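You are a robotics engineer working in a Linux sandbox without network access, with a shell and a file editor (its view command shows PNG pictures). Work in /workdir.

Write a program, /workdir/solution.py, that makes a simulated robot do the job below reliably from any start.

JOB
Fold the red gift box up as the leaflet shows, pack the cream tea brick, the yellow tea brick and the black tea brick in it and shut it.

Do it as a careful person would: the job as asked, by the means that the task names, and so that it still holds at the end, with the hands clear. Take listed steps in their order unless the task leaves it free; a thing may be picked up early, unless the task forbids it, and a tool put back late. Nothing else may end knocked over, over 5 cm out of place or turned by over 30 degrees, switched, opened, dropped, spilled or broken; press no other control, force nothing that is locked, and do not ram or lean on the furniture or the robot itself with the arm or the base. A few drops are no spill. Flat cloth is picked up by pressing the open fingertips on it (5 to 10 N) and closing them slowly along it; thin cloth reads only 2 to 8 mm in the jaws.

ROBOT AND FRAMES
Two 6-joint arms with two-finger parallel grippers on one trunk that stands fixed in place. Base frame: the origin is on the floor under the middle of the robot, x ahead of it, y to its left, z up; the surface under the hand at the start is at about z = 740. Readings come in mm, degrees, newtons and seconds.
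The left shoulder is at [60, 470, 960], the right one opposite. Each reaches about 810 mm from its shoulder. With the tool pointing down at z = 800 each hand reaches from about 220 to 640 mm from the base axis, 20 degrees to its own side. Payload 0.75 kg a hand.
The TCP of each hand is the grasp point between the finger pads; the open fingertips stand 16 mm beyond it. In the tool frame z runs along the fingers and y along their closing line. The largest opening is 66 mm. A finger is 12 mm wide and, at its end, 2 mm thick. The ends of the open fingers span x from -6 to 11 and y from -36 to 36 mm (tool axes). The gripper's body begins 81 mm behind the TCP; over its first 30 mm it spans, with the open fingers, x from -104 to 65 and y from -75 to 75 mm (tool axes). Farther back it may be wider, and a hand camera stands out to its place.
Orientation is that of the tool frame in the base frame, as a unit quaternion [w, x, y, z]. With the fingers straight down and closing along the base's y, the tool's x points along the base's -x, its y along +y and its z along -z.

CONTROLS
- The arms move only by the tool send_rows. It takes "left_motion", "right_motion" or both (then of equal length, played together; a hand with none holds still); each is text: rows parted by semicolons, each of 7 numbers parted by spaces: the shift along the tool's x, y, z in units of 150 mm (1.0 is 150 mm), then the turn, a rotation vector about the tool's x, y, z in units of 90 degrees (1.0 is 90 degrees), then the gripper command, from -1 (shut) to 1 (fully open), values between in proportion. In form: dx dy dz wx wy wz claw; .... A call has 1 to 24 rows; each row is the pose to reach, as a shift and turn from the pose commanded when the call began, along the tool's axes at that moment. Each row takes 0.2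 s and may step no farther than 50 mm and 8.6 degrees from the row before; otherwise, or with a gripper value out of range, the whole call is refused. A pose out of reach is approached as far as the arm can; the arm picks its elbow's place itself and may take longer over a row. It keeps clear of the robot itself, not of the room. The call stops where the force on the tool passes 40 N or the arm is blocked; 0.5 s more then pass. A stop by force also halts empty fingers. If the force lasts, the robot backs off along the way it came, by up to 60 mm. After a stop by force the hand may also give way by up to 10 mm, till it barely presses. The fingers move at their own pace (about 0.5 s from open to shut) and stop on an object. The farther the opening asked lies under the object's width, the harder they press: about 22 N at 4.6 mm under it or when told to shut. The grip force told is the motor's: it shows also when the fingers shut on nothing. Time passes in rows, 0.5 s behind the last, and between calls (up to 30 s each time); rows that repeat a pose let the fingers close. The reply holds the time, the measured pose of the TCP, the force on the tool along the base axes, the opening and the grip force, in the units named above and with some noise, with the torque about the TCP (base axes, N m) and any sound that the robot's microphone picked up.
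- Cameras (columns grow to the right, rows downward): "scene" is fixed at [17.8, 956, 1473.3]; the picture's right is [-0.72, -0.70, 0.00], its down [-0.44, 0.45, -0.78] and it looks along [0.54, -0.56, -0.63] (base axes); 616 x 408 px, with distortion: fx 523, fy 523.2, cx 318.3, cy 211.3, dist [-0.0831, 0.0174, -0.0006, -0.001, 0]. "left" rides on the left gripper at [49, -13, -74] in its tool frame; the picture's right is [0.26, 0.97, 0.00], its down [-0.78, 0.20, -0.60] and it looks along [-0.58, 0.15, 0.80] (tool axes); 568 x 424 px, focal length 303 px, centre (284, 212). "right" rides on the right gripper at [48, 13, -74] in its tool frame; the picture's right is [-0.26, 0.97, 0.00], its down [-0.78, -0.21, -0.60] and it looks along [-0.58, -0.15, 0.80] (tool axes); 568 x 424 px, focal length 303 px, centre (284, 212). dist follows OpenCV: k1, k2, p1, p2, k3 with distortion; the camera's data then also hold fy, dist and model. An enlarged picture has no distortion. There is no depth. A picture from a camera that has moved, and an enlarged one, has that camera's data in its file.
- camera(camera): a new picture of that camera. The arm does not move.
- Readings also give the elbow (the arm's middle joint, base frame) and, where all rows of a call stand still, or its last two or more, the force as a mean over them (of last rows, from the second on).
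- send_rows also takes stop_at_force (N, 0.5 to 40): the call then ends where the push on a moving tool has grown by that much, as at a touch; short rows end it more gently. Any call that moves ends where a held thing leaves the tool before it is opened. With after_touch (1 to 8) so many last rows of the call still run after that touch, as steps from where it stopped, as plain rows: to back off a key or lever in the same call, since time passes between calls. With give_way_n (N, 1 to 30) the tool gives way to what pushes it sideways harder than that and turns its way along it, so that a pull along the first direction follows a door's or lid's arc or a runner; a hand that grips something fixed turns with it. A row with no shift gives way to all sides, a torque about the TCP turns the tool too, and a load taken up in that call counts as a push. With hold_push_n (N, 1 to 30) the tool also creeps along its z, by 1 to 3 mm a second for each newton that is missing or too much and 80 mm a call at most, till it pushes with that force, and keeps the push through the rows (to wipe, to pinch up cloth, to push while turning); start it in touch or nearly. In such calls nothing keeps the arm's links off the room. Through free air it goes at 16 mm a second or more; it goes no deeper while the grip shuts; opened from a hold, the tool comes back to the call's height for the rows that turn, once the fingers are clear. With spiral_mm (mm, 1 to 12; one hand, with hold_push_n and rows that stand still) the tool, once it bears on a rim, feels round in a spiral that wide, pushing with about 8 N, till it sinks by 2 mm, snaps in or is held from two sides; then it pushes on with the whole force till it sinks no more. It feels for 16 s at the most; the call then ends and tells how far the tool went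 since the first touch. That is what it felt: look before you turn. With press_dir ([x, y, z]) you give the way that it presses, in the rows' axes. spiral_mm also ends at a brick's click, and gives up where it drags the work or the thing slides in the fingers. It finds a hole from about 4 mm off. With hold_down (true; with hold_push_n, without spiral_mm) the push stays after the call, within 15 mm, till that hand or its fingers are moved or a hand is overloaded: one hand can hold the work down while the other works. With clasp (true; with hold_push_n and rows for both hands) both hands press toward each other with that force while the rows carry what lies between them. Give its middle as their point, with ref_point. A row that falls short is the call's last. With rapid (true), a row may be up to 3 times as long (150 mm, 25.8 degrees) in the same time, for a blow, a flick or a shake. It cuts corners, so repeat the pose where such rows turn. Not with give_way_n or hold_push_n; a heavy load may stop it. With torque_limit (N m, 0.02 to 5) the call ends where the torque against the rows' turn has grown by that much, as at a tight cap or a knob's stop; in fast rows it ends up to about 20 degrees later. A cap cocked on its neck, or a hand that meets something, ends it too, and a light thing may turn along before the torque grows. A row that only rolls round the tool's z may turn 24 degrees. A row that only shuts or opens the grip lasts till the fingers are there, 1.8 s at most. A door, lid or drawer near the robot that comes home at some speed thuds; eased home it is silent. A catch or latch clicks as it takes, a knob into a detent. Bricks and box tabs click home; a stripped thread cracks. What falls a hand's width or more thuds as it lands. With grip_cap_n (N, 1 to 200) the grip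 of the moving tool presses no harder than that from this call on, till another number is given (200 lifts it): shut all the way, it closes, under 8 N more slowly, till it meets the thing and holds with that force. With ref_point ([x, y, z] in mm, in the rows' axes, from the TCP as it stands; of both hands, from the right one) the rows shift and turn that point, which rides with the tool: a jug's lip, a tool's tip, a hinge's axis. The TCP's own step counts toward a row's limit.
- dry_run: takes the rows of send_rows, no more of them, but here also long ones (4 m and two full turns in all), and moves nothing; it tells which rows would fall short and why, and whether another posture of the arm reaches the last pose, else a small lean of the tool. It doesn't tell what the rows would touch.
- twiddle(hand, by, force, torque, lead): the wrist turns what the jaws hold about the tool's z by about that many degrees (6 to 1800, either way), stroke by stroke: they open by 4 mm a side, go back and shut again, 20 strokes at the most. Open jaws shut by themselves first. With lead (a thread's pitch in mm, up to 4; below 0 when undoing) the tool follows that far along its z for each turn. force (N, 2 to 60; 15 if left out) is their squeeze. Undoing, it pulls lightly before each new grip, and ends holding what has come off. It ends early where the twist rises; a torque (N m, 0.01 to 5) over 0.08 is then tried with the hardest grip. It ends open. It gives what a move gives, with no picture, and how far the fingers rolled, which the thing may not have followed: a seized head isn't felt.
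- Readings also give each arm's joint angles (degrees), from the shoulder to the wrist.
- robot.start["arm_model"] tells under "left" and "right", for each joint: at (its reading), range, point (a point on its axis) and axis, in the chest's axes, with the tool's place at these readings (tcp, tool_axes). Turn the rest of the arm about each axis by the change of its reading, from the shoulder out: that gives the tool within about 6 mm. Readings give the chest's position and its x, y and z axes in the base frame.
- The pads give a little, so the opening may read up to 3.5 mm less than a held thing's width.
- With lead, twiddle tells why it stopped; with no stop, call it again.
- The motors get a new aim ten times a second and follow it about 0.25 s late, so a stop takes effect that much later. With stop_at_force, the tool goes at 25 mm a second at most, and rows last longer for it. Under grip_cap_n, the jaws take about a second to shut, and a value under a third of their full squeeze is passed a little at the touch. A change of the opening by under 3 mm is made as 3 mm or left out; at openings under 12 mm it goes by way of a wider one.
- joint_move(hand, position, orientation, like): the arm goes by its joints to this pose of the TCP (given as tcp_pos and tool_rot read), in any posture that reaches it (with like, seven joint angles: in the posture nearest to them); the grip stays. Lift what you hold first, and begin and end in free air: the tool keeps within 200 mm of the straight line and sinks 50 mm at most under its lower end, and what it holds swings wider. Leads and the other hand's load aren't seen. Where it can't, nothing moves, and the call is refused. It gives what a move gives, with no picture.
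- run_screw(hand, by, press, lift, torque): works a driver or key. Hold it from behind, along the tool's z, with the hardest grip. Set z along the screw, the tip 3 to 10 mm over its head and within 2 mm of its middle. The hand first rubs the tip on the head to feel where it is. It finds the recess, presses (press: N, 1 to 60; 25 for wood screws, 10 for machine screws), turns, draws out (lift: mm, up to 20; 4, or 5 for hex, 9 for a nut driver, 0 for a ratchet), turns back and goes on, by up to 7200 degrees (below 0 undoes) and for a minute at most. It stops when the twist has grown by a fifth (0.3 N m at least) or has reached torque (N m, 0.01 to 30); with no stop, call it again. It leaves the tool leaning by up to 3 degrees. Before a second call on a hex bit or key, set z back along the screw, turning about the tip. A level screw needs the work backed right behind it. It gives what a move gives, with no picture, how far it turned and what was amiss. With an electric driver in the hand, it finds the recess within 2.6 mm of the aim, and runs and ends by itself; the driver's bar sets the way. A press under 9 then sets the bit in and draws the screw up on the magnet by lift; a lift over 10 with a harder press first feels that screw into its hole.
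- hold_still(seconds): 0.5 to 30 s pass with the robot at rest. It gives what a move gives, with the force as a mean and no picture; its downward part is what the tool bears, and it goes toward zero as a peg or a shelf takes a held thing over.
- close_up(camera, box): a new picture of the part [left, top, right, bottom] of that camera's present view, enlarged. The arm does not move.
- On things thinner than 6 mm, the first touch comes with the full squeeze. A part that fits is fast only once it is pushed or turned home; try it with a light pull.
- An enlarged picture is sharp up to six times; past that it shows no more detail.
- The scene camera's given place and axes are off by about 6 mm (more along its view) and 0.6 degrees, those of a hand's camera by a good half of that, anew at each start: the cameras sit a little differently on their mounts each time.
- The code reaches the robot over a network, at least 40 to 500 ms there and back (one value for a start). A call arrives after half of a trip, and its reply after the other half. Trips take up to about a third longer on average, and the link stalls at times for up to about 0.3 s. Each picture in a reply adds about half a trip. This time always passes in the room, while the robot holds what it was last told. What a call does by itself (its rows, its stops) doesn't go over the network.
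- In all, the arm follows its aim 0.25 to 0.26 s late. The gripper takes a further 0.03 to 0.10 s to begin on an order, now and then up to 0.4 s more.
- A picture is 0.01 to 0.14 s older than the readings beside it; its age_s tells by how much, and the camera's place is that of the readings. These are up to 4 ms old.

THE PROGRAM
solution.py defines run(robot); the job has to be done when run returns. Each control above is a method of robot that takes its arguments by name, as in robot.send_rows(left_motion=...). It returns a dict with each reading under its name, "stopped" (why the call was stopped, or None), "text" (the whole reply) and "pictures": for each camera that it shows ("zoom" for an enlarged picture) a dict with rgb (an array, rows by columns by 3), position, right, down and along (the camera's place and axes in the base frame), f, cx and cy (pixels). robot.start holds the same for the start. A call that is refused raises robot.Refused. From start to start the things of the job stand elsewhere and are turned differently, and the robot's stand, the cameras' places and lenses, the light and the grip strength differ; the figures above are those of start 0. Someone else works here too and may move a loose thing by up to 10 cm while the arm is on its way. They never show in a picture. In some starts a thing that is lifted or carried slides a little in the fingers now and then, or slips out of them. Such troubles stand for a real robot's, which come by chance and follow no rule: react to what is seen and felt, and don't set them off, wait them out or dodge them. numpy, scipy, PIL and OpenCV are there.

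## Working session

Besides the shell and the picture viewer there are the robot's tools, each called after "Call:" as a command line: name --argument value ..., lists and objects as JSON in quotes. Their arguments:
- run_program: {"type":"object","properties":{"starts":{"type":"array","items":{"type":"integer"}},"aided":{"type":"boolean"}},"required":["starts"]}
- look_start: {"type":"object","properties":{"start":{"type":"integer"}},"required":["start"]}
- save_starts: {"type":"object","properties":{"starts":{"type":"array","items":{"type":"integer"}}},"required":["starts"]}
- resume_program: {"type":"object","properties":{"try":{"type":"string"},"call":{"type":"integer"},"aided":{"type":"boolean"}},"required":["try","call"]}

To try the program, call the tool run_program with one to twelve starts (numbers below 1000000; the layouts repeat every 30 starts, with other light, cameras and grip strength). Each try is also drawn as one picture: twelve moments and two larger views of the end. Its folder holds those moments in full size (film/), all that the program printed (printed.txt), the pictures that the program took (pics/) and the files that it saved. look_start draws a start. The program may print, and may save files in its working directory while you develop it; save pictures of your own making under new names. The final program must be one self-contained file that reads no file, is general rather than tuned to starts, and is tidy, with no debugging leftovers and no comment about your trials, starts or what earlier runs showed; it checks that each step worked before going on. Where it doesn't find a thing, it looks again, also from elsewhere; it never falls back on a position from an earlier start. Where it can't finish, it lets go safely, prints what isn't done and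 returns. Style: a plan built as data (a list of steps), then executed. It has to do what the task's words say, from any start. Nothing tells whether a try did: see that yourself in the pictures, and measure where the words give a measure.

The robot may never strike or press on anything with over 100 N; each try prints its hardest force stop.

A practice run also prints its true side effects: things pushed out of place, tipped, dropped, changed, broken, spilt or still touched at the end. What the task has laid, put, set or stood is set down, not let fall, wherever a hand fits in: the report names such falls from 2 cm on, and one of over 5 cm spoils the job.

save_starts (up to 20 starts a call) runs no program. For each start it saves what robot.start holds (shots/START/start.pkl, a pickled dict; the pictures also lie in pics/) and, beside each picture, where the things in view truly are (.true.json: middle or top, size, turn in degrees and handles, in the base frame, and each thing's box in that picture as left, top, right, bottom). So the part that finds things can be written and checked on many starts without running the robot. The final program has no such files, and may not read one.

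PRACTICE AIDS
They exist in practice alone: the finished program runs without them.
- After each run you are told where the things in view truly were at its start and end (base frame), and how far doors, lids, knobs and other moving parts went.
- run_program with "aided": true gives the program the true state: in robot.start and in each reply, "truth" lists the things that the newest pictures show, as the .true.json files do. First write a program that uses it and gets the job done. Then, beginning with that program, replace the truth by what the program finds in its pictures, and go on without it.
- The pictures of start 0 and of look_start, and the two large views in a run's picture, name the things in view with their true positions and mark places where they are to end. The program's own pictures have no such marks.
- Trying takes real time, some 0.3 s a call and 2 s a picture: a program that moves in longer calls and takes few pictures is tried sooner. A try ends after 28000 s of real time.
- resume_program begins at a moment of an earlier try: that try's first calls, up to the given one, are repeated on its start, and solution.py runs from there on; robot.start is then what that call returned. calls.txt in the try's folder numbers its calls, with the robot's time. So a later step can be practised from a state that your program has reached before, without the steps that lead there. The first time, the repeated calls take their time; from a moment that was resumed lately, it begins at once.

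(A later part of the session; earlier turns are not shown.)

Call:
save_starts --starts '[20,21,22,23,24,25,26,27,28,29]'

```text
shots/20: start.pkl, pics/000_scene.true.json, pics/000_right.true.json, pics/000_left.true.json
shots/21: start.pkl, pics/000_scene.true.json, pics/000_right.true.json, pics/000_left.true.json
shots/22: start.pkl, pics/000_scene.true.json, pics/000_right.true.json, pics/000_left.true.json
shots/23: start.pkl, pics/000_scene.true.json, pics/000_right.true.json, pics/000_left.true.json
shots/24: start.pkl, pics/000_scene.true.json, pics/000_right.true.json, pics/000_left.true.json
shots/25: start.pkl, pics/000_scene.true.json, pics/000_right.true.json, pics/000_left.true.json
shots/26: start.pkl, pics/000_scene.true.json, pics/000_right.true.json, pics/000_left.true.json
shots/27: start.pkl, pics/000_scene.true.json, pics/000_right.true.json, pics/000_left.true.json
shots/28: start.pkl, pics/000_scene.true.json, pics/000_right.true.json, pics/000_left.true.json
shots/29: start.pkl, pics/000_scene.true.json, pics/000_right.true.json, pics/000_left.true.json
```

```bash
cd /workdir && for s in 27 28; do cut -c1-330 runs/106_start$s/log.txt; done
```

```text
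0 find the blank [28 54s/35s] box [447. 195.] 44 err [-1.2  3.7  0.5] 0.3 
1 lay the first brick aside [63 112s/77s] box [447. 195.] 44 err [-1.2  3.7  0.5] 0.3 
2 lay the second brick aside [76 131s/89s] box [447. 195.] 44 err [-1.2  3.7  0.5] 0.3 
   [81] send<draw_near<drag_brick ["left hand out of reach, approached as far as the arm can: row 1 (row 1: the arm would meet the robot's body; short by 8.0 mm and 1.0 degrees)"]
!! lay the third brick aside: a hand fell short of its pose
   [104] send<draw_near<drag_brick ["left hand out of reach, approached as far as the arm can: row 1 (row 1: the arm would meet the robot's body; short by 11.0 mm and 1.0 degrees)"]
!! lay the third brick aside: a hand fell short of its pose
3 lay the third brick aside FAILED [109 199s/131s] box [447. 195.] 44 err [-1.2  3.7  0.5] 0.3 
   [12] send<swing<calibrate ["left hand out of reach, approached as far as the arm can: row 9 (row 9: the arm would meet the robot's body; short by 3.0 mm and 4.0 degrees)"]
!! find the blank: a hand fell short of its pose
   [29] send<swing<calibrate ["left hand out of reach, approached as far as the arm can: row 9 (row 9: the arm would meet the robot's body; short by 5.0 mm and 5.0 degrees)"]
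!! find the blank: a hand fell short of its pose
0 find the blank FAILED [35 56s/35s] box [271. 235.] 33 err [ 1.2 -2.3  0.5] 0.4 
```

```bash
cd /workdir; ls; wc -l src/*; cat src/h_look.py
```

```text
an1.py
an2.py
an3.py
an4.py
an5.py
an6.py
an_g.py
build.sh
dev.py
dv.py
ed.py
lg.sh
mk.sh
old
ov.py
pics
rep.py
runs
shots
sn.py
snap
solution.py
src
start0
t.sh
tmp
tr.sh
   107 src/a_geom.py
    90 src/b_box.py
    64 src/c_view.py
   216 src/d_fit.py
    94 src/e_arm.py
   211 src/f_belief.py
   206 src/g_rig.py
   264 src/h_look.py
   298 src/i_moves.py
   542 src/j_folds.py
   127 src/k_plan.py
   128 src/n_dbg.py
  2347 total


# ---------------------------------------------------------------- looking

STAND = block((-100, 180), (-600, 600), (800, 840))         # the plate that the arms stand on
WIDE, USUAL, CLOSE = (60, 45, 30, 20, 14, 9, 6, 4, 3), (28, 20, 14, 9, 6, 4, 3), (6, 4, 3)
ENOUGH = 20
SEARCH_SPOTS = [(400, -110), (520, -60), (400, -250), (330, 20), (560, -200), (480, 100), (260, -160), (580, 30),
                (300, -380), (260, -310), (240, -20), (240, 130)]
CALIBRATION = [(340, 25, 0, 0), (280, 25, 0, 70), (260, 45, 40, 0), (280, 25, 0, -70), (260, 45, -40, 0)]


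def viewpoint(arm, target, far, tilt, veer=0.0, roll=0.0):
    """A pose from which the hand's camera sees a target from afar, looking outward from its shoulder."""
    out = bearing(target - arm.chain.shoulder)
    for more in range(12):
        way = out + veer * (1 - more / 11)
        R = rot(heading(way + 90), -min(tilt + 4 * more, 60)) @ axes(-UP, heading(way + 90))
        eye = target - (far + 12 * more) * R[:, 2]
        R = R @ spin(2, roll) @ spin(1, 23)
        T = pose(R, eye - R @ camera_mount(arm.hand)[:3, 3])
        if arm.room(T) > 5:
            return T
    raise Trouble(f"the {arm.hand} hand cannot look at {np.round(target)}")


def stow(rig, hand):
    """Takes a hand out of the other's way."""
    rig.swing(hand, pose(axes(-UP, V), (340, -SIGN[hand] * 420, TABLE + 270)), FULL_OPENING)


def take(rig, name):
    """A picture in which the arms, their stand and the bricks are marked as hiding what is behind them."""
    reply = rig.robot.camera(camera=name)
    rig.listen(reply)
    view = View(name, reply["pictures"][name])
    hulls = [part for hand, arm in rig.arms.items() for part in arm.hulls()[:2 if hand == name else None]]
    view.hide(rig.belief.camera(view)[0], hulls + [STAND])
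    return view


def take_of_box(rig, name):
    view = take(rig, name)
    view.hide(rig.belief.camera(view)[0], [apply(T, block((-23, 23), (-39, 39), (0, 19))) for T in rig.bricks.values()], 2)
    return view


def fit_box(belief, views, reaches):
    """Takes in pictures of the box if they agree with the model; returns by how many rim points they speak for it."""
    before = belief.state
    met, tried = belief.see_box(views, reaches)
    vote = met - 1.5 * (tried - met)
    if vote < ENOUGH:
        belief.state = before
    return vote


def seek_box(belief, views, near, radius):
    """Looks for the box anywhere round a point of the table."""
    before, fits = belief.state, []
    guesses = [T for view in views for T in search_box(view, belief.camera(view)[0], belief.angles, near, radius)]
    for guess in guesses:
        belief.set_box(guess, 12, 5)
        fits.append((fit_box(belief, views, USUAL), belief.state))
        belief.state = before
    vote, state = max(fits, key=lambda fit: fit[0])
    if vote > 3 * ENOUGH:
        belief.state = state
    return vote > 3 * ENOUGH


def find_box(rig):
    """Looks with the fixed camera, then with the arms out of its way, then with the hands' cameras."""
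    belief, middle = rig.belief, np.array([420, 150, rig.belief.table])
    if seek_box(belief, [take_of_box(rig, "scene")], middle, 300):
        return
    for hand in HANDS:
        stow(rig, hand)
    if seek_box(belief, [take_of_box(rig, "scene")], middle, 300):
        return
    for hand, y in (("left", 220), ("left", 60), ("right", 0), ("left", 350), ("right", -220)):
        spot = np.array([430, y, belief.table])
        rig.swing(hand, viewpoint(rig.arms[hand], spot, 380, 25))
        found = seek_box(belief, [take_of_box(rig, hand)], spot, 200)
        stow(rig, hand)
        if found:
            return
    raise Trouble("the red box is nowhere in sight")


def calibrate(rig, reaches=USUAL):
    """Each hand in turn looks at the blank in several postures, which shows the errors of its joints."""
    belief = rig.belief
    for hand in HANDS:
        stow(rig, hand)
    for hand in HANDS:
        good = 0
        for view in CALIBRATION:
            rig.swing(hand, viewpoint(rig.arms[hand], apply(belief.box, MIDDLE), *view))
            good += fit_box(belief, [take_of_box(rig, hand)], reaches) >= ENOUGH
        stow(rig, hand)
        if good < len(CALIBRATION) - 1:
            raise Trouble(f"the pictures of the {hand} hand do not agree")


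def get_bearings(rig):
    """From no knowledge: finds how the cameras sit, where the blank lies and how the arms err."""
    rig.belief.forget()
    for hand in HANDS:
        rig.belief.see_fingers(View(hand, rig.robot.start["pictures"][hand]))
    find_box(rig)
    calibrate(rig, WIDE)


def discord(belief, view):
    """The share of a picture that is red where the box is not, or the other way round."""
    camera = inv(belief.box) @ belief.camera(view)[0]
    pixels = np.stack(np.meshgrid(np.arange(6.0, view.width, 12), np.arange(6.0, view.height, 12)), -1)
    rays = np.c_[((pixels - view.centre) / view.f).reshape(-1, 2), np.ones(pixels.size // 2)] @ camera[:3, :3].T
    red = cast(panel_poses(belief.angles), camera[:3, 3], rays)[2].reshape(pixels.shape[:2])
    return np.mean((red != (view.sample(view.redness, pixels) > RED)) & view.shows(pixels))


def look(rig, hand):
    """A last look from close by, which takes out what is left of the arm's error there."""
    belief, view = rig.belief, take_of_box(rig, hand)
    belief.loosen(hand + " joints", 0.1)
    belief.loosen("box", [1, 1, 0.4, 0, 0, 0])
    belief.loosen_folds(1)
    if fit_box(belief, [view], USUAL[1:]) < ENOUGH and discord(belief, view) > 0.05:
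        raise Trouble("the box is not as it was last seen")


def agreement(belief, views, angles):
    """How well the box with these fold angles explains the pictures: each panel's score, and its count of rim points."""
    matches = [match_rim(view, inv(belief.box) @ belief.camera(view)[0], angles, 3) for view in views]
    match = Match(*map(np.concatenate, zip(*matches)))
    counts = match.broad | ~RIM_SLIT[match.index]
    scores = counts * (match.found * np.exp(-0.2 * match.offset ** 2) - 0.4)
    return [np.bincount(RIM_OWNER[match.index], weights, len(PANELS)) for weights in (scores, counts)]


def misfits(belief, views, angles):
    """The folds whose panels are not where these angles put them."""
    return [name for name, score, count in zip(PANELS, *agreement(belief, views, angles))
            if name in belief.free and score < 0.15 * count - 1.5]


def scan(belief, views, angles, folds):
    """These angles, with these folds and all that do not fit set in turn to where they explain the pictures best."""
    def merit(fold, angle):
        return agreement(belief, views, {**angles, fold: angle})[0].sum() + 8 * (angle == angles[fold])

    angles, todo = dict(angles), set(folds)
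    for _ in range(3):
        was, todo = dict(angles), todo | set(misfits(belief, views, angles))
        for fold in (fold for fold in FOLDS if fold in todo):
            angles[fold] = max([angles[fold], *range(-24 * ("ear" in fold), 125, 3)], key=partial(merit, fold))
        if angles == was:
            break
        todo = set()
    return angles


def rough_scan(belief, views, folds):
    """The angles of these folds, sought two at a time, at which the box's shape covers the red of the pictures best."""
    sights = [(view, inv(belief.camera(view)[0]) @ belief.box,
               np.where(view.hidden, 0, np.where(view.redness > RED, 1, -1))[::4, ::4]) for view in views]

    def coverage(angles):
        rings, score = outlines(angles), 0
        for view, to_camera, votes in sights:
            shape = np.zeros(votes.shape, np.uint8)
            for ring in rings:
                cv2.fillPoly(shape, [np.int32(view.project(apply(to_camera, ring)) * 4)], 1, shift=4)
            score += votes[shape > 0].sum()
        return score

    angles, folds = belief.angles, list(folds)
    for pair in [folds[k:k + 2] for k in range(max(len(folds) - 1, 1))]:
        options = [{**angles, **dict(zip(pair, values))} for values in product(range(0, 121, 6), repeat=len(pair))]
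        angles = max(options, key=coverage)
    return {fold: angles[fold] for fold in folds}


def refind(belief, views, folds):
    """Fits the box to pictures: as expected, as last seen or with these folds at other angles; here or at another place."""
    before = belief.state
    guesses = [dict, lambda: {fold: angle for fold, angle in belief.surveyed.items() if abs(angle - belief.angles[fold]) > 5}]
    for moved_away, guess in product((False, True), guesses + [partial(rough_scan, belief, views, folds)] * bool(folds)):
        belief.expect(guess(), 6)
        if seek_box(belief, views, belief.box[:3, 3], 160) if moved_away else fit_box(belief, views, USUAL) > 3 * ENOUGH:
            return True
        belief.state = before
    return False


def tour(rig, folds):
    """Each hand takes a picture of the whole box and one from higher up of these panels."""
    belief, views = rig.belief, []
    rings = [ring for name, ring in zip(PANELS, outlines(belief.angles)) if name in folds] or [[MIDDLE]]
    for hand in HANDS:
        stow(rig, OTHER[hand])
        belief.loosen(hand + " joints", 0.05)
        for target, far, tilt in ((np.vstack(rings).mean(0), 340, 22), (MIDDLE + 15 * UP, 450, 40)):
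            rig.swing(hand, viewpoint(rig.arms[hand], apply(belief.box, target), far, tilt), FULL_OPENING)
            views.append(take_of_box(rig, hand))
    return views


def read_box(belief, views, folds):
    """Fits the box and its fold angles to pictures, starting from what is expected and from what was last seen."""
    belief.loosen("box", [6, 6, 2, 0, 0, 0])
    belief.loosen_folds(3)
    before, fits, folds = belief.state, [], [fold for fold in folds if fold in belief.free]
    if not refind(belief, views, folds):
        return False
    box = belief.box
    for start in (belief.angles, belief.surveyed):
        angles = scan(belief, views, start, folds)
        belief.state = before
        belief.set_box(box, 2, 1)
        belief.expect({fold: angles[fold] for fold in belief.free
                       if fold in folds or bent(angles, fold) or bent(belief.angles, fold)}, 3)
        belief.see_box(views, CLOSE)
        fits.append((agreement(belief, views, belief.angles)[0].sum(), belief.state))
        if not misfits(belief, views, belief.angles):
            break
    belief.state = max(fits, key=lambda fit: fit[0])[1]
    belief.surveyed = belief.angles
    return True


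def survey(rig, folds=()):
    """Both hands step back and look at the box; these folds are sought over their whole range."""
    if not read_box(rig.belief, tour(rig, folds), folds):
        find_box(rig)
        if not read_box(rig.belief, tour(rig, folds), folds):
            raise Trouble("the box does not look as it should")


def spot(rig, plane, radius):
    """Notes where the right hand's camera sees bricks on a plane; returns their colours."""
    view = take(rig, "right")
    found = spot_bricks(view, rig.belief.camera(view)[0], plane, radius)
    rig.bricks.update(found)
    return set(found)


def look_over(rig, middle, far=320):
    stow(rig, "left")
    rig.swing("right", viewpoint(rig.arms["right"], middle, far, 18), FULL_OPENING)
    return spot(rig, shift(middle), 0.7 * far)


def find_brick(rig, colour):
    """Where a brick lies; if that is not known, the right hand looks over the table from place to place."""
    for far, (x, y) in product((320, 240), SEARCH_SPOTS):
        try:
            if colour in rig.bricks or colour in look_over(rig, np.array([x, y, rig.belief.table]), far):
                return rig.bricks[colour]
        except Trouble as trouble:
            print(f"looking for the {colour} brick: {trouble}")
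    raise Trouble(f"the {colour} brick is nowhere in sight")
```

```bash
cd /workdir; cat src/i_moves.py
```

```text
# ---------------------------------------------------------------- handling the box

HALF_TURN = about(TIP, UP, 180)
HAND_CORNERS = np.vstack(HAND_BLOCKS)
KEEP_OUT = np.array([[(-900, -900, 0), (900, 900, TABLE)], [(-900, -900, 0), (180, 900, TABLE + 95)],
                     [(600, -900, 0), (900, -175, TABLE + 150)], [(600, 240, 0), (900, 900, TABLE + 265)]])
TRUNK = np.array([[(-900, -900, 0), (175, 900, TABLE + 195)]])      # the robot keeps the hand's rail and camera out of it
HUB = np.array([423.0, 30.0, 0.0])              # the blank's middle goes here to be turned

# Where closed fingertips press the box down; the hand leans toward a heading and is rolled about its axis.
Hold = namedtuple("Hold", "spot toward lean roll force")


def leaning(toward, lean, roll=0.0):
    """Axes of a hand that leans toward a heading; with no roll its fingers close along that heading."""
    return rot(heading(toward + 90), lean) @ axes(-UP, heading(toward + roll))


def tip_at(R, point, opening=0.0):
    """The pose with the fingertip on the tool's +y side at a point."""
    return pose(R, point - R @ (TIP + opening / 2 * V))


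def straddle(toward, lean, point, opening, push=NO_PUSH):
    """A leaning hand with its lower fingertip at a point."""
    return Way(tip_at(leaning(toward, lean), point, opening), opening, np.array(push, float))


def on_panel(name, angles, point):
    """Where a point of the flat blank comes to lie, kept off the table, and the way that its panel folds there."""
    T = panel_poses(angles)[name]
    return np.maximum(apply(T, point), [-np.inf, -np.inf, 1.5]), T[:3, 2]


def moved(way, by):
    return way._replace(pose=shift(by) @ way.pose)


def backed(way, by):
    return Way(way.pose @ shift(-by * UP), way.opening)


def space(T):
    """How far the hand's body keeps from the table, the robot itself and the table's far corners."""
    corners = apply(T, HAND_CORNERS)[:, None]
    return min(np.maximum(boxes[:, 0] - points, points - boxes[:, 1]).max(2).min()
               for points, boxes in ((corners, KEEP_OUT), (corners[:16], TRUNK)))


def handy(rig, hand, ways):
    """These ways of the box frame or the same with the tool half turned, whichever suits the joints and the room."""
    arm = rig.arms[hand]

    def ease(option):
        poses = [rig.belief.box @ way.pose for way in option]
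        rolls = [arm.chain.inverse(T)[0][5] for T in poses]
        return min(20, *map(arm.room, poses), *map(space, poses)) - np.abs(rolls).max() / 20 - 50 * (np.ptp(rolls) > 270)

    return max((ways, [way._replace(pose=way.pose @ HALF_TURN) for way in ways]), key=ease)


def within_reach(arm, T, room):
    """A pose, leaning toward the shoulder as far as the joints need to have this much room."""
    for _ in range(10):
        if arm.room(T) > room:
            break
        T = about(apply(T, TIP), np.cross(UP, arm.chain.shoulder - T[:3, 3]), 2) @ T
    return T


def raised(rig, hand, T, least=100):
    """A pose lifted clear of the box."""
    level = rig.belief.table + max(np.vstack(outlines(rig.belief.angles))[:, 2].max() + 55, least)
    return within_reach(rig.arms[hand], shift(max(level - apply(T, TIP)[2], 0) * UP) @ T, 3)


def rise(rig, hand, least=100):
    arm = rig.arms[hand]
    T = raised(rig, hand, arm.goal, least)
    if T[2, 3] > arm.goal[2, 3] + 2:
        rig.go(hand, [Way(T)], speed=25)


def travel(rig, hand, way):
    """Up, over the box and down to a way of the base frame."""
    rise(rig, hand)
    rig.swing(hand, raised(rig, hand, way.pose), way.opening)
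    rig.go(hand, [Way(way.pose)], speed=18)


def approach(rig, hand, way):
    """Goes to a way of the box frame that is just short of the work, and looks."""
    travel(rig, hand, placed(rig.belief.box, [way])[0])
    look(rig, hand)


def withdraw(rig, hand, by=40):
    """Backs off along the fingers."""
    arm = rig.arms[hand]
    arm.pressing = 0.0
    rig.go(hand, [Way(within_reach(arm, arm.goal @ shift(-by * UP), -1))], speed=16)


def hold(rig, hand, how):
    """Presses the box to the table; the force reading, friction and all, is kept well under the robot's limit."""
    arm, way = rig.arms[hand], Way(tip_at(leaning(how.toward, how.lean, how.roll), how.spot), 0)
    approach(rig, hand, moved(way, 14 * UP))
    rig.work(hand, [way._replace(push=-share * how.force * UP) for share in (0.35, 0.7)])
    arm.pressing = float(np.clip(0.7 * how.force + 0.8 * (30 - arm.force), 10, how.force))


def short_of(rig, hand, way):
    """From where the fingertips are to where a way of the box frame wants them."""
    return apply(way.pose, TIP) - apply(inv(rig.belief.box), rig.arms[hand].tip)


def slide_in(rig, hand, start, end, above=1.6):
    """Feels for the table with a fingertip, then slides that just above it, where it cannot dig in; returns its level.

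    The joints' friction lifts or lowers the tip as it sets out, which is made good over the first few mm.
    """
    rig.work(hand, [start._replace(push=-3 * UP)])
    level, more = np.clip(-short_of(rig, hand, start)[2], -2.5, 2.5), 0.0
    start, run = moved(Way(start.pose), (level + above) * UP), (end.pose - start.pose)[:3, 3]
    for stage in ([0, 3], [6.5], [np.inf]):
        ways = [moved(start, limited(run, mm)) for mm in stage]
        rig.work(hand, [moved(way, more * UP) for way in ways], speed=6)
        more = np.clip(more + 0.7 * short_of(rig, hand, ways[-1])[2], -2.4, 1.8)
    return level


def pinch(rig, hand, way, widths, cap=NO_CAP):
    """Shuts the fingers at a way of the box frame and checks what they hold."""
    rig.work(hand, [way._replace(opening=0)] * 2, cap=cap)
    check_grip(rig, hand, widths)


def check_grip(rig, hand, widths):
    if not widths[0] < rig.arms[hand].width < widths[1]:
        raise Trouble(f"the {hand} hand does not hold what it should (opening {rig.arms[hand].width:.0f} mm)")


def release(rig, hand, opening):
    rig.go(hand, [Way(rig.arms[hand].goal, opening)] * 2, cap=NO_CAP)
    withdraw(rig, hand)


def follow(rig, hand, ways, chunk=3, within=3.0, tries=2, extra=NO_PUSH):
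    """Follows ways of the box frame against a load: what the fingertips lag behind is added to the push."""
    arm, ways = rig.arms[hand], placed(rig.belief.box, ways)
    for first in range(0, len(ways), chunk):
        part = ways[first:first + chunk]
        for _ in range(tries):
            pushed = [way._replace(push=limited(way.push + extra, 22)) for way in part]
            rig.go(hand, pushed)
            lag = apply(part[-1].pose, TIP) - arm.tip
            extra = pushed[-1].push - part[-1].push + 0.7 * arm.stiffness() @ lag
            if np.linalg.norm(lag) < within:
                break
            part = part[-1:]
    return extra


WALL_WIDTHS, EAR_WIDTHS, EAR_OPENING = (0.6, 9), (36, 40), 40.4


def edge_grip(angles, name, v):
    """Fingers over the top edge of a raised side or ear."""
    s = np.sign(PANELS[name].pivot[0])
    return panel_poses(angles)[name] @ tip_at(axes(-s * U, UP), np.array([s * 127.2, v, MID]))


def pinch_edge(rig, hand, grip):
    approach(rig, hand, Way(shift(34 * UP) @ grip, 26))
    rig.work(hand, [Way(grip)])
    pinch(rig, hand, Way(grip), WALL_WIDTHS)


def ear_grip(side, lean):
    """Fingertips on the table at both edges of a flat back ear."""
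    return tip_at(leaning(90, lean, 90), np.array([SIGN[side] * 124.2, 78, 5 * abs(np.sin(np.radians(lean)))]))


def tipped(grip, tilt):
    """A grip on an ear, with the hand leaning outward about its outer fingertip."""
    tip = apply(grip, TIP)
    return about(tip + np.sign(tip[0]) * EAR_OPENING / 2 * U, np.sign(tip[0]) * V, tilt) @ grip


def pinch_ear(rig, hand, grip):
    """The outer fingertip nudges the ear's edge, which puts the inner one over the slit beside the ear; that is then tipped in.

    Returns the height at which the table was felt.
    """
    def way(tilt, out, up=0.0, push=0.0):
        return Way(shift(np.sign(apply(grip, TIP)[0]) * out * U + up * UP) @ tipped(grip, tilt), None, -push * UP)

    asked = EAR_OPENING
    approach(rig, hand, way(7, 11, 20)._replace(opening=asked + 8))
    for _ in range(4):
        rig.work(hand, [way(7, 11, 8)._replace(opening=asked + more) for more in (8, 8, 0, 0)], cap=NO_CAP)
        miss = EAR_OPENING - rig.arms[hand].width
        if abs(miss) < 0.45:
            break
        asked += 0.6 * miss
    level = slide_in(rig, hand, way(7, 11), way(7, -2), 0.8)
    rig.work(hand, [way(tilt, tilt / 3 - 4.5, level + tilt / 10, 4 * (tilt < 1)) for tilt in (5.5, 4, 3, 2, 1, 0, -0.5)])
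    pinch(rig, hand, way(0, -4.5, level, 3), EAR_WIDTHS, cap=18)
    rig.belief.nudge_box(-short_of(rig, hand, Way(grip))[0] * U)
    return level


def box_path(start, goal):
    """Poses in small steps from start to goal; a large turn is made on the hub."""
    turn, ends = wrap(yaw_of(goal) - yaw_of(start)), [apply(T, MIDDLE) for T in (start, goal)]
    hub = HUB + ends[0][2] * UP
    stations = [(ends[0], 0)] + [(hub, 0), (hub, turn)] * (abs(turn) > 20) + [(ends[1], turn)]
    path = [start]
    for (a, yaw_a), (b, yaw_b) in zip(stations, stations[1:]):
        count = int(max(np.linalg.norm(b - a) / 12, abs(yaw_b - yaw_a) / 4)) + 1
        path += [pose(spin(2, yaw_of(start) + yaw_a + s * (yaw_b - yaw_a)), a + s * (b - a)) @ shift(-MIDDLE)
                 for s in np.arange(1, count + 1) / count]
    return path


def handles(angles):
    """Grips to move the box by, the upright ones first: a side's wall once it stands, else its flat back ear."""
    for lean in (0, 12, -12, 22, -22) if angles["back"] < 15 else (0, -12, -22):
        for side in HANDS:
            stands = angles[side + " side"] > 60
            wall = edge_grip(angles, side + " side", 0)
            grip = about(apply(wall, TIP), -U, lean) @ wall if stands else ear_grip(side, lean)
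            if stands or angles[side + " side"] < 20:
                yield from ((stands, T) for T in (grip, grip @ HALF_TURN))


def range_of(arm, path, grip, stands):
    """Through how many poses of the box's path an arm can keep this grip."""
    roll = None
    if not stands and arm.room(path[0] @ shift(20 * UP) @ tipped(grip, 7)) < 2:
        return 0
    for k, box in enumerate(path):
        T = box @ grip
        was, roll = roll, arm.chain.inverse(T)[0][5]
        if arm.room(T) < 4 or T[0, 3] < 280 or space(T) < 15 or was is not None and abs(roll - was) > 90:
            return k
    return len(path)


def is_at(box, place, mm=15, degrees=5):
    away = np.linalg.norm(apply(box, MIDDLE)[:2] - apply(place, MIDDLE)[:2])
    return away < mm and abs(wrap(yaw_of(box) - yaw_of(place))) < degrees


def bring(rig, place):
    """Slides and turns the box to a place, in as many pulls as the arms' reach calls for."""
    belief = rig.belief
    for _ in range(8):
        if is_at(belief.box, place):
            return
        goal = shift(belief.table * UP) @ place
        path = box_path(belief.box, goal)
        options = [(range_of(arm, path, grip, stands), hand, stands, grip)
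                   for stands, grip in handles(belief.angles) for hand, arm in rig.arms.items()]
        count, hand, stands, grip = max(options, key=lambda option: option[0], default=(0, None, None, None))
        if count < min(4, len(path)):
            floor = apply(belief.box, MID * UP)
            draw_near(rig, floor, limited((HUB - floor) * [1, 1, 0], 130))
        else:
            stow(rig, OTHER[hand])
            (pinch_edge if stands else pinch_ear)(rig, hand, grip)
            path, lift = [belief.box] + path[1:count], shift((3 if stands else 7) * UP)
            rig.go(hand, [Way(lift @ box @ grip) for box in path] + [Way(shift(UP) @ path[-1] @ grip)], speed=16)
            belief.set_box(path[-1], 3, 2)
            release(rig, hand, rig.arms[hand].width + (16 if stands else 4))
            rise(rig, hand)
        survey(rig)
    raise Trouble("the box does not come to its place")


def draw_near(rig, point, by):
    """Drags a thing that no grip reaches, with the closed fingertips pressed on a point of its top."""
    hand = min(HANDS, key=lambda name: np.linalg.norm(point - rig.arms[name].chain.shoulder))
    arm = rig.arms[hand]

    def ease(T):
        poses = [shift(step) @ T for step in (0 * UP, 20 * UP, by)]
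        return min(6, *map(arm.room, poses)) + min(20, *map(space, poses)) / 8 - T[2, 2] - abs(arm.chain.inverse(T)[0][5]) / 180

    T = max((tip_at(leaning(bearing(arm.chain.shoulder - point), lean, roll), point)
             for lean in range(-28, 51, 6) for roll in range(0, 360, 30)), key=ease)
    stow(rig, OTHER[hand])
    travel(rig, hand, Way(shift(12 * UP) @ T, 0))
    rig.go(hand, [Way(T, 0, -8 * UP), Way(T, 0, -15 * UP), Way(shift(by) @ T, 0, -15 * UP + 6 * unit(by))])
    withdraw(rig, hand)
    rise(rig, hand)
```

```bash
cd /workdir; cat src/e_arm.py src/g_rig.py
```

```text
# ---------------------------------------------------------------- the arms

HANDS = ("left", "right")
OTHER = {"left": "right", "right": "left"}
SIGN = {"left": -1, "right": 1}                 # along the box's U
FULL_OPENING = 66.0
JOINTS = [0, 1, 3, 4, 5, 6]
UPPER_ARM, FOREARM, HAND = np.array([59.55, 0, 300.0]), 300.0, 199.7
TOOL_AT_ZERO = np.array([[0.0, 0, 1], [0, 1, 0], [-1, 0, 0]])
TIP = np.array([3.2, 0.0, 16.0])                # the middle between the fingertips, in the tool frame


def from_reading(position, quaternion):
    w, x, y, z = quaternion
    return pose(Rotation.from_quat([x, y, z, w]).as_matrix(), position)


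def camera_mount(hand):
    side = 1 if hand == "left" else -1
    return pose(spin(2, -90 - 14.88 * side) @ spin(0, 36.6) @ spin(2, 180), (48.55, -12.9 * side, -74.8))


def finger_hull(side, opening):
    """The corners of one finger in the tool frame."""
    rings = [(16, -1.7, 8.1, 0, 2), (-39, -21, 19.5, 5, 26), (-56, -28, 27, 7, 27), (-81, -22, 22, 9, 30)]
    return np.array([(x, side * (opening / 2 + y), z) for z, x0, x1, y0, y1 in rings for x in (x0, x1) for y in (y0, y1)])


def block(xs, ys, zs):
    return np.array([(x, y, z) for x in xs for y in ys for z in zs], float)


HAND_BLOCKS = [block((-36, 36), (-75, 75), (-112, -81)), block((34, 65), (-28, 28), (-92, -62)),
               block((-135, -75), (-25, 25), (-150, -92)), block((-80, 30), (-32, 32), (-215, -110))]


class Chain:
    """The six joints of one arm."""

    def __init__(self, hand, start):
        model = start["arm_model"][hand]
        self.mirror = -1 if hand == "left" else 1
        self.shoulder = np.add(start["chest position"], model["point"][1])
        self.range = np.array(model["range"])[JOINTS]

    def forward(self, q):
        """The tool's pose, and a point on each joint's axis with its direction."""
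        m = self.mirror
        R1 = spin(2, m * q[0])
        R3 = R1 @ spin(1, q[1] + q[2] - 90)
        R4 = R3 @ spin(0, m * q[3])
        R5 = R4 @ spin(1, q[4])
        elbow = self.shoulder + R1 @ spin(1, q[1]) @ UPPER_ARM
        wrist = elbow + FOREARM * R3[:, 0]
        return (pose(R5 @ spin(0, m * q[5]) @ TOOL_AT_ZERO, wrist + HAND * R5[:, 0]),
                np.array([self.shoulder, self.shoulder, elbow, wrist, wrist, wrist]),
                np.array([m * UP, R1[:, 1], R1[:, 1], m * R3[:, 0], R4[:, 1], m * R5[:, 0]]))

    def inverse(self, T):
        """The joint angles for a pose, elbow up and wrist bent down, and their least distance from a limit."""
        m, upper = self.mirror, np.linalg.norm(UPPER_ARM)
        wrist = T[:3, 3] - HAND * T[:3, 2] - self.shoulder
        far = np.linalg.norm(wrist)
        excess = max(far - upper - FOREARM, 0)
        bend = np.arccos(np.clip((far ** 2 - upper ** 2 - FOREARM ** 2) / (2 * upper * FOREARM), -1, 1))
        lean = np.arctan2(np.hypot(*wrist[:2]), wrist[2]) - np.arctan2(FOREARM * np.sin(bend), upper + FOREARM * np.cos(bend))
        crank = np.arctan2(UPPER_ARM[0], UPPER_ARM[2])
        q = np.degrees([m * np.arctan2(wrist[1], wrist[0]), lean - crank, bend + crank, 0, 0, 0])
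        W = (spin(2, m * q[0]) @ spin(1, q[1] + q[2] - 90)).T @ T[:3, :3] @ TOOL_AT_ZERO.T
        q[3:] = np.degrees([m * np.arctan2(W[1, 0], -W[2, 0]), np.arccos(np.clip(W[0, 0], -1, 1)),
                            m * np.arctan2(W[0, 1], W[0, 2])])
        room = min((q - self.range[:, 0]).min(), (self.range[:, 1] - q).min(), np.degrees(bend) - 10 - excess, q[4] - 8)
        return q, float(room)

    def load(self, q):
        """The torque (N m) of the arm's weight on each joint."""
        T, points, directions = self.forward(q)
        torque = np.zeros(6)
        for middle, weight, joints in (((points[1] + points[2]) / 2, 8.8, 2), ((points[2] + points[3]) / 2, 8.8, 4),
                                       ((points[3] + T[:3, 3]) / 2 - 12 * T[:3, 0], 9.8, 6)):
            lever = middle - points[:joints]
            torque[:joints] += weight * (lever[:, 0] * directions[:joints, 1] - lever[:, 1] * directions[:joints, 0]) / 1000
        return torque

    def hulls(self, q, opening):
        """Convex parts that enclose the arm; the first two are the fingers."""
        T, points, directions = self.forward(q)
        parts = [apply(T, part) for part in [finger_hull(1, opening), finger_hull(-1, opening)] + HAND_BLOCKS]
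        for a, b in ((points[1], points[2]), (points[2], points[3])):
            link = pose(axes(b - a, directions[1]), a)
            parts.append(apply(link, block((-45, 45), (-50, 50), (-40, np.linalg.norm(b - a) + 30))))
        return parts


# ---------------------------------------------------------------- moving

SAG = np.array([0, 0.16, 0.06, 0.6, 0.1, 2.0])              # degrees for each N m of the arm's weight
SOFTNESS = np.array([0.15, 0.2, 0.14, 0.5, 0.2, 2.0])       # degrees for each N m from outside
STICTION = np.array([0.14, 0.45, 0.14, 0.14, 0.22, 0.16])   # degrees by which a joint trails without load
STICTION_LOAD = np.array([0, 0.075, 0.06, 0, 0, 0])
NO_PUSH = np.zeros(3)
NO_CAP = 200

# A true pose of the tool, the opening there (None leaves it) and the force that the fingertips exert.
Way = namedtuple("Way", "pose opening push", defaults=(None, NO_PUSH))


def placed(T, ways):
    return [Way(T @ way.pose, way.opening, T[:3, :3] @ way.push) for way in ways]


def limited(force, most):
    return force * min(1.0, most / (np.linalg.norm(force) + 1e-9))


def pieces(A, B, mm, degrees):
    step = untwist(inv(A) @ B)
    return int(max(np.linalg.norm(step[:3]) / mm, np.linalg.norm(step[3:]) / degrees)) + 1


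class Arm:
    """Turns wanted true poses into aims that allow for the arm's errors, sag and friction."""

    def __init__(self, hand, chain, belief, start):
        self.hand, self.chain, self.belief = hand, chain, belief
        self.note(start)
        self.sent, self.opening = self.q.copy(), FULL_OPENING
        self.aim = None                         # the pose that the robot holds as its command
        self.trend = np.zeros(6)                # which way each joint last moved
        self.pressing = 0.0                     # the force with which it holds the box down

    def note(self, reply):
        hand = self.hand
        self.q = self.chain.inverse(from_reading(reply[hand + "_tcp_pos"], reply[hand + "_tool_rot"]))[0]
        self.joints = list(reply[hand + "_joint angles"])
        self.width = reply[hand + "_gripper_width"]
        self.force = float(np.linalg.norm(reply[hand + "_wrist_force"]))

    @property
    def tool(self):
        return self.belief.tool(self.hand, self.q)

    @property
    def tip(self):
        return apply(self.tool, TIP)

    @property
    def goal(self):
        return self.belief.tool(self.hand, self.sent)

    def hulls(self):
        return self.chain.hulls(self.q + self.belief.joint_error(self.hand, self.q), self.width)

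    def room(self, T):
        """By how many degrees the joints stay inside their ranges at this pose."""
        q, room = self.chain.inverse(T)
        reading = q - self.belief.joint_error(self.hand, q)
        return min(room, self.chain.inverse(self.chain.forward(reading)[0])[1])

    def reading_for(self, T):
        q, room = self.chain.inverse(T)
        if room < -6:
            raise Trouble(f"the {self.hand} hand does not reach {np.round(T[:3, 3])}")
        return q - self.belief.joint_error(self.hand, q)

    def levers(self, q):
        T, points, directions = self.chain.forward(q)
        return np.cross(directions, apply(T, TIP) - points) / 1000

    def stiffness(self):
        """The force (N) that each mm of lag of the fingertips stands for."""
        J = self.levers(self.q)
        return np.linalg.inv(1000 * J.T @ (np.radians(SOFTNESS)[:, None] * J) + 0.1 * np.eye(3))

    def aim_for(self, q, push):
        """The pose to ask for next so that the joints come to this reading and push with this force."""
        load = self.chain.load(q)
        self.trend, self.sent = np.clip(self.trend + (q - self.sent) / 0.06, -1, 1), q
        friction = self.trend * (STICTION + STICTION_LOAD * np.abs(load))
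        return self.chain.forward(q - SAG * load + friction + SOFTNESS * (self.levers(q) @ push))[0]

    def track(self, ways, speed):
        """Rows (reading, opening, push) through these ways, at most `speed` mm apart."""
        start, was, rows = self.goal, self.opening, []
        for way in ways:
            opening = was if way.opening is None else min(way.opening, FULL_OPENING)
            count = pieces(start, way.pose, speed, speed / 3)
            rows += [(self.reading_for(blend(start, way.pose, s)), was + s * (opening - was), way.push)
                     for s in np.arange(1, count + 1) / count]
            start, was = way.pose, opening
        return rows

    def words(self, rows):
        """The text for rows of (aim, opening), which then count as sent."""
        numbers = [np.r_[untwist(inv(self.aim) @ aim) / ([150] * 3 + [90] * 3), min(2 * opening / FULL_OPENING - 1, 1)]
                   for aim, opening in rows]
        self.aim, self.opening = rows[-1]
        return "; ".join(" ".join(f"{value:.6f}" for value in row) for row in numbers)


class Rig:
    """The robot and what is known about it, the box and the bricks."""

    def __init__(self, robot):
        self.robot = robot
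        chains = {hand: Chain(hand, robot.start) for hand in HANDS}
        self.belief = Belief(chains)
        self.arms = {hand: Arm(hand, chains[hand], self.belief, robot.start) for hand in HANDS}
        self.adrift = set(HANDS)                # hands whose command is only known roughly
        self.bricks = {}                        # the pose of each colour's brick as last seen
        self.clicks = 0
        for arm in self.arms.values():
            arm.aim = arm.chain.forward(arm.q)[0]

    def note(self, reply):
        for arm in self.arms.values():
            arm.note(reply)
        self.listen(reply)

    def listen(self, reply):
        self.clicks += sum(line.count("click") for line in reply["text"].splitlines() if line.startswith("heard"))

    def anchor(self, hand):
        """Rows count from the robot's command, which a stop changes; a move by the joints sets it anew."""
        arm = self.arms[hand]
        arm.sent, arm.trend = arm.q.copy(), np.zeros(6)
        aim = arm.aim_for(arm.sent, NO_PUSH)
        x, y, z, w = Rotation.from_matrix(aim[:3, :3]).as_quat().tolist()
        try:
            reply = self.robot.joint_move(hand=hand, position=aim[:3, 3].tolist(), orientation=[w, x, y, z], like=arm.joints)
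            self.note(reply)
            done = not reply["stopped"]
        except self.robot.Refused:
            done = False
        arm.aim = aim if done else arm.chain.forward(arm.q)[0]
        self.adrift = self.adrift - {hand} if done else self.adrift | {hand}

    def send(self, **rows):
        """Sends rows; returns why they were stopped or refused, if they were, and the reply's text."""
        try:
            reply = self.robot.send_rows(**rows)
        except self.robot.Refused as refusal:
            return f"a move was refused: {refusal}", ""
        self.note(reply)
        return reply["stopped"], reply["text"]

    def play(self, tracks, cap=None):
        """Plays the rows of one or both hands together. A stop for something leaving the fingers does not end them."""
        count = max(len(track) for track in tracks.values())
        tracks = {hand: track + track[-1:] * (count - len(track)) for hand, track in tracks.items()}
        rows, last = [], {hand: self.arms[hand].aim for hand in tracks}
        for k in range(count):
            now = {hand: self.arms[hand].aim_for(track[k][0], track[k][2]) for hand, track in tracks.items()}
            parts = max(pieces(last[hand], now[hand], 48, 8) for hand in tracks)
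            rows += [(k, {hand: blend(last[hand], now[hand], (j + 1) / parts) for hand in tracks}) for j in range(parts)]
            last = now
        for first in range(0, len(rows), 20):
            batch = rows[first:first + 20]
            motions = {hand + "_motion": self.arms[hand].words([(aims[hand], track[k][1]) for k, aims in batch])
                       for hand, track in tracks.items()}
            stopped, text = self.send(**motions, **({} if cap is None else {"grip_cap_n": cap}))
            if stopped or "out of reach" in text:
                for hand in HANDS:
                    self.anchor(hand)
                slip = re.search(r"stopped in row (\d+).*left the tool", text)
                if not slip:
                    raise Trouble(stopped or "a hand fell short of its pose")
                k = batch[min(int(slip[1]), len(batch) - 1)][0]
                return self.play({hand: track[k:] for hand, track in tracks.items()})

    def go(self, hand, ways, speed=12.0, cap=None):
        """Moves a hand through ways of the base frame; a hand that holds the box down leans against its push."""
        tracks, holder = {hand: self.arms[hand].track(ways, speed)}, self.arms[OTHER[hand]]
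        if holder.pressing and cap is None:
            tracks[holder.hand] = [(holder.sent, holder.opening, limited(-0.6 * push * [1, 1, 0], 0.35 * holder.pressing)
                                    - holder.pressing * UP) for _, _, push in tracks[hand]]
        self.play(tracks, cap)

    def work(self, hand, ways, **how):
        """The same for ways of the box frame."""
        self.go(hand, placed(self.belief.box, ways), **how)

    def swing(self, hand, goal, opening=None):
        """Goes by the joints to a pose, never lower than the lower end of the way."""
        if hand in self.adrift:
            self.anchor(hand)
        arm = self.arms[hand]
        start, end, rows = arm.sent, arm.reading_for(goal), []
        level = min(apply(arm.goal, TIP)[2], apply(goal, TIP)[2])
        count = int(np.max(np.abs(end - start) / [4.5, 4.5, 4.5, 7, 7, 7.5])) + 2
        for s in np.arange(1, count + 1) / count:
            q = start + (end - start) * (2 * s + 1 - np.cos(np.pi * s)) / 4
            T = self.belief.tool(hand, q)
            raised = shift(max(level - apply(T, TIP)[2], 0) * UP) @ T
            if raised[2, 3] > T[2, 3] + 1 and arm.room(raised) > 0:
                q = arm.reading_for(raised)
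            rows.append((q, arm.opening if opening is None else opening, NO_PUSH))
        self.play({hand: rows})
```

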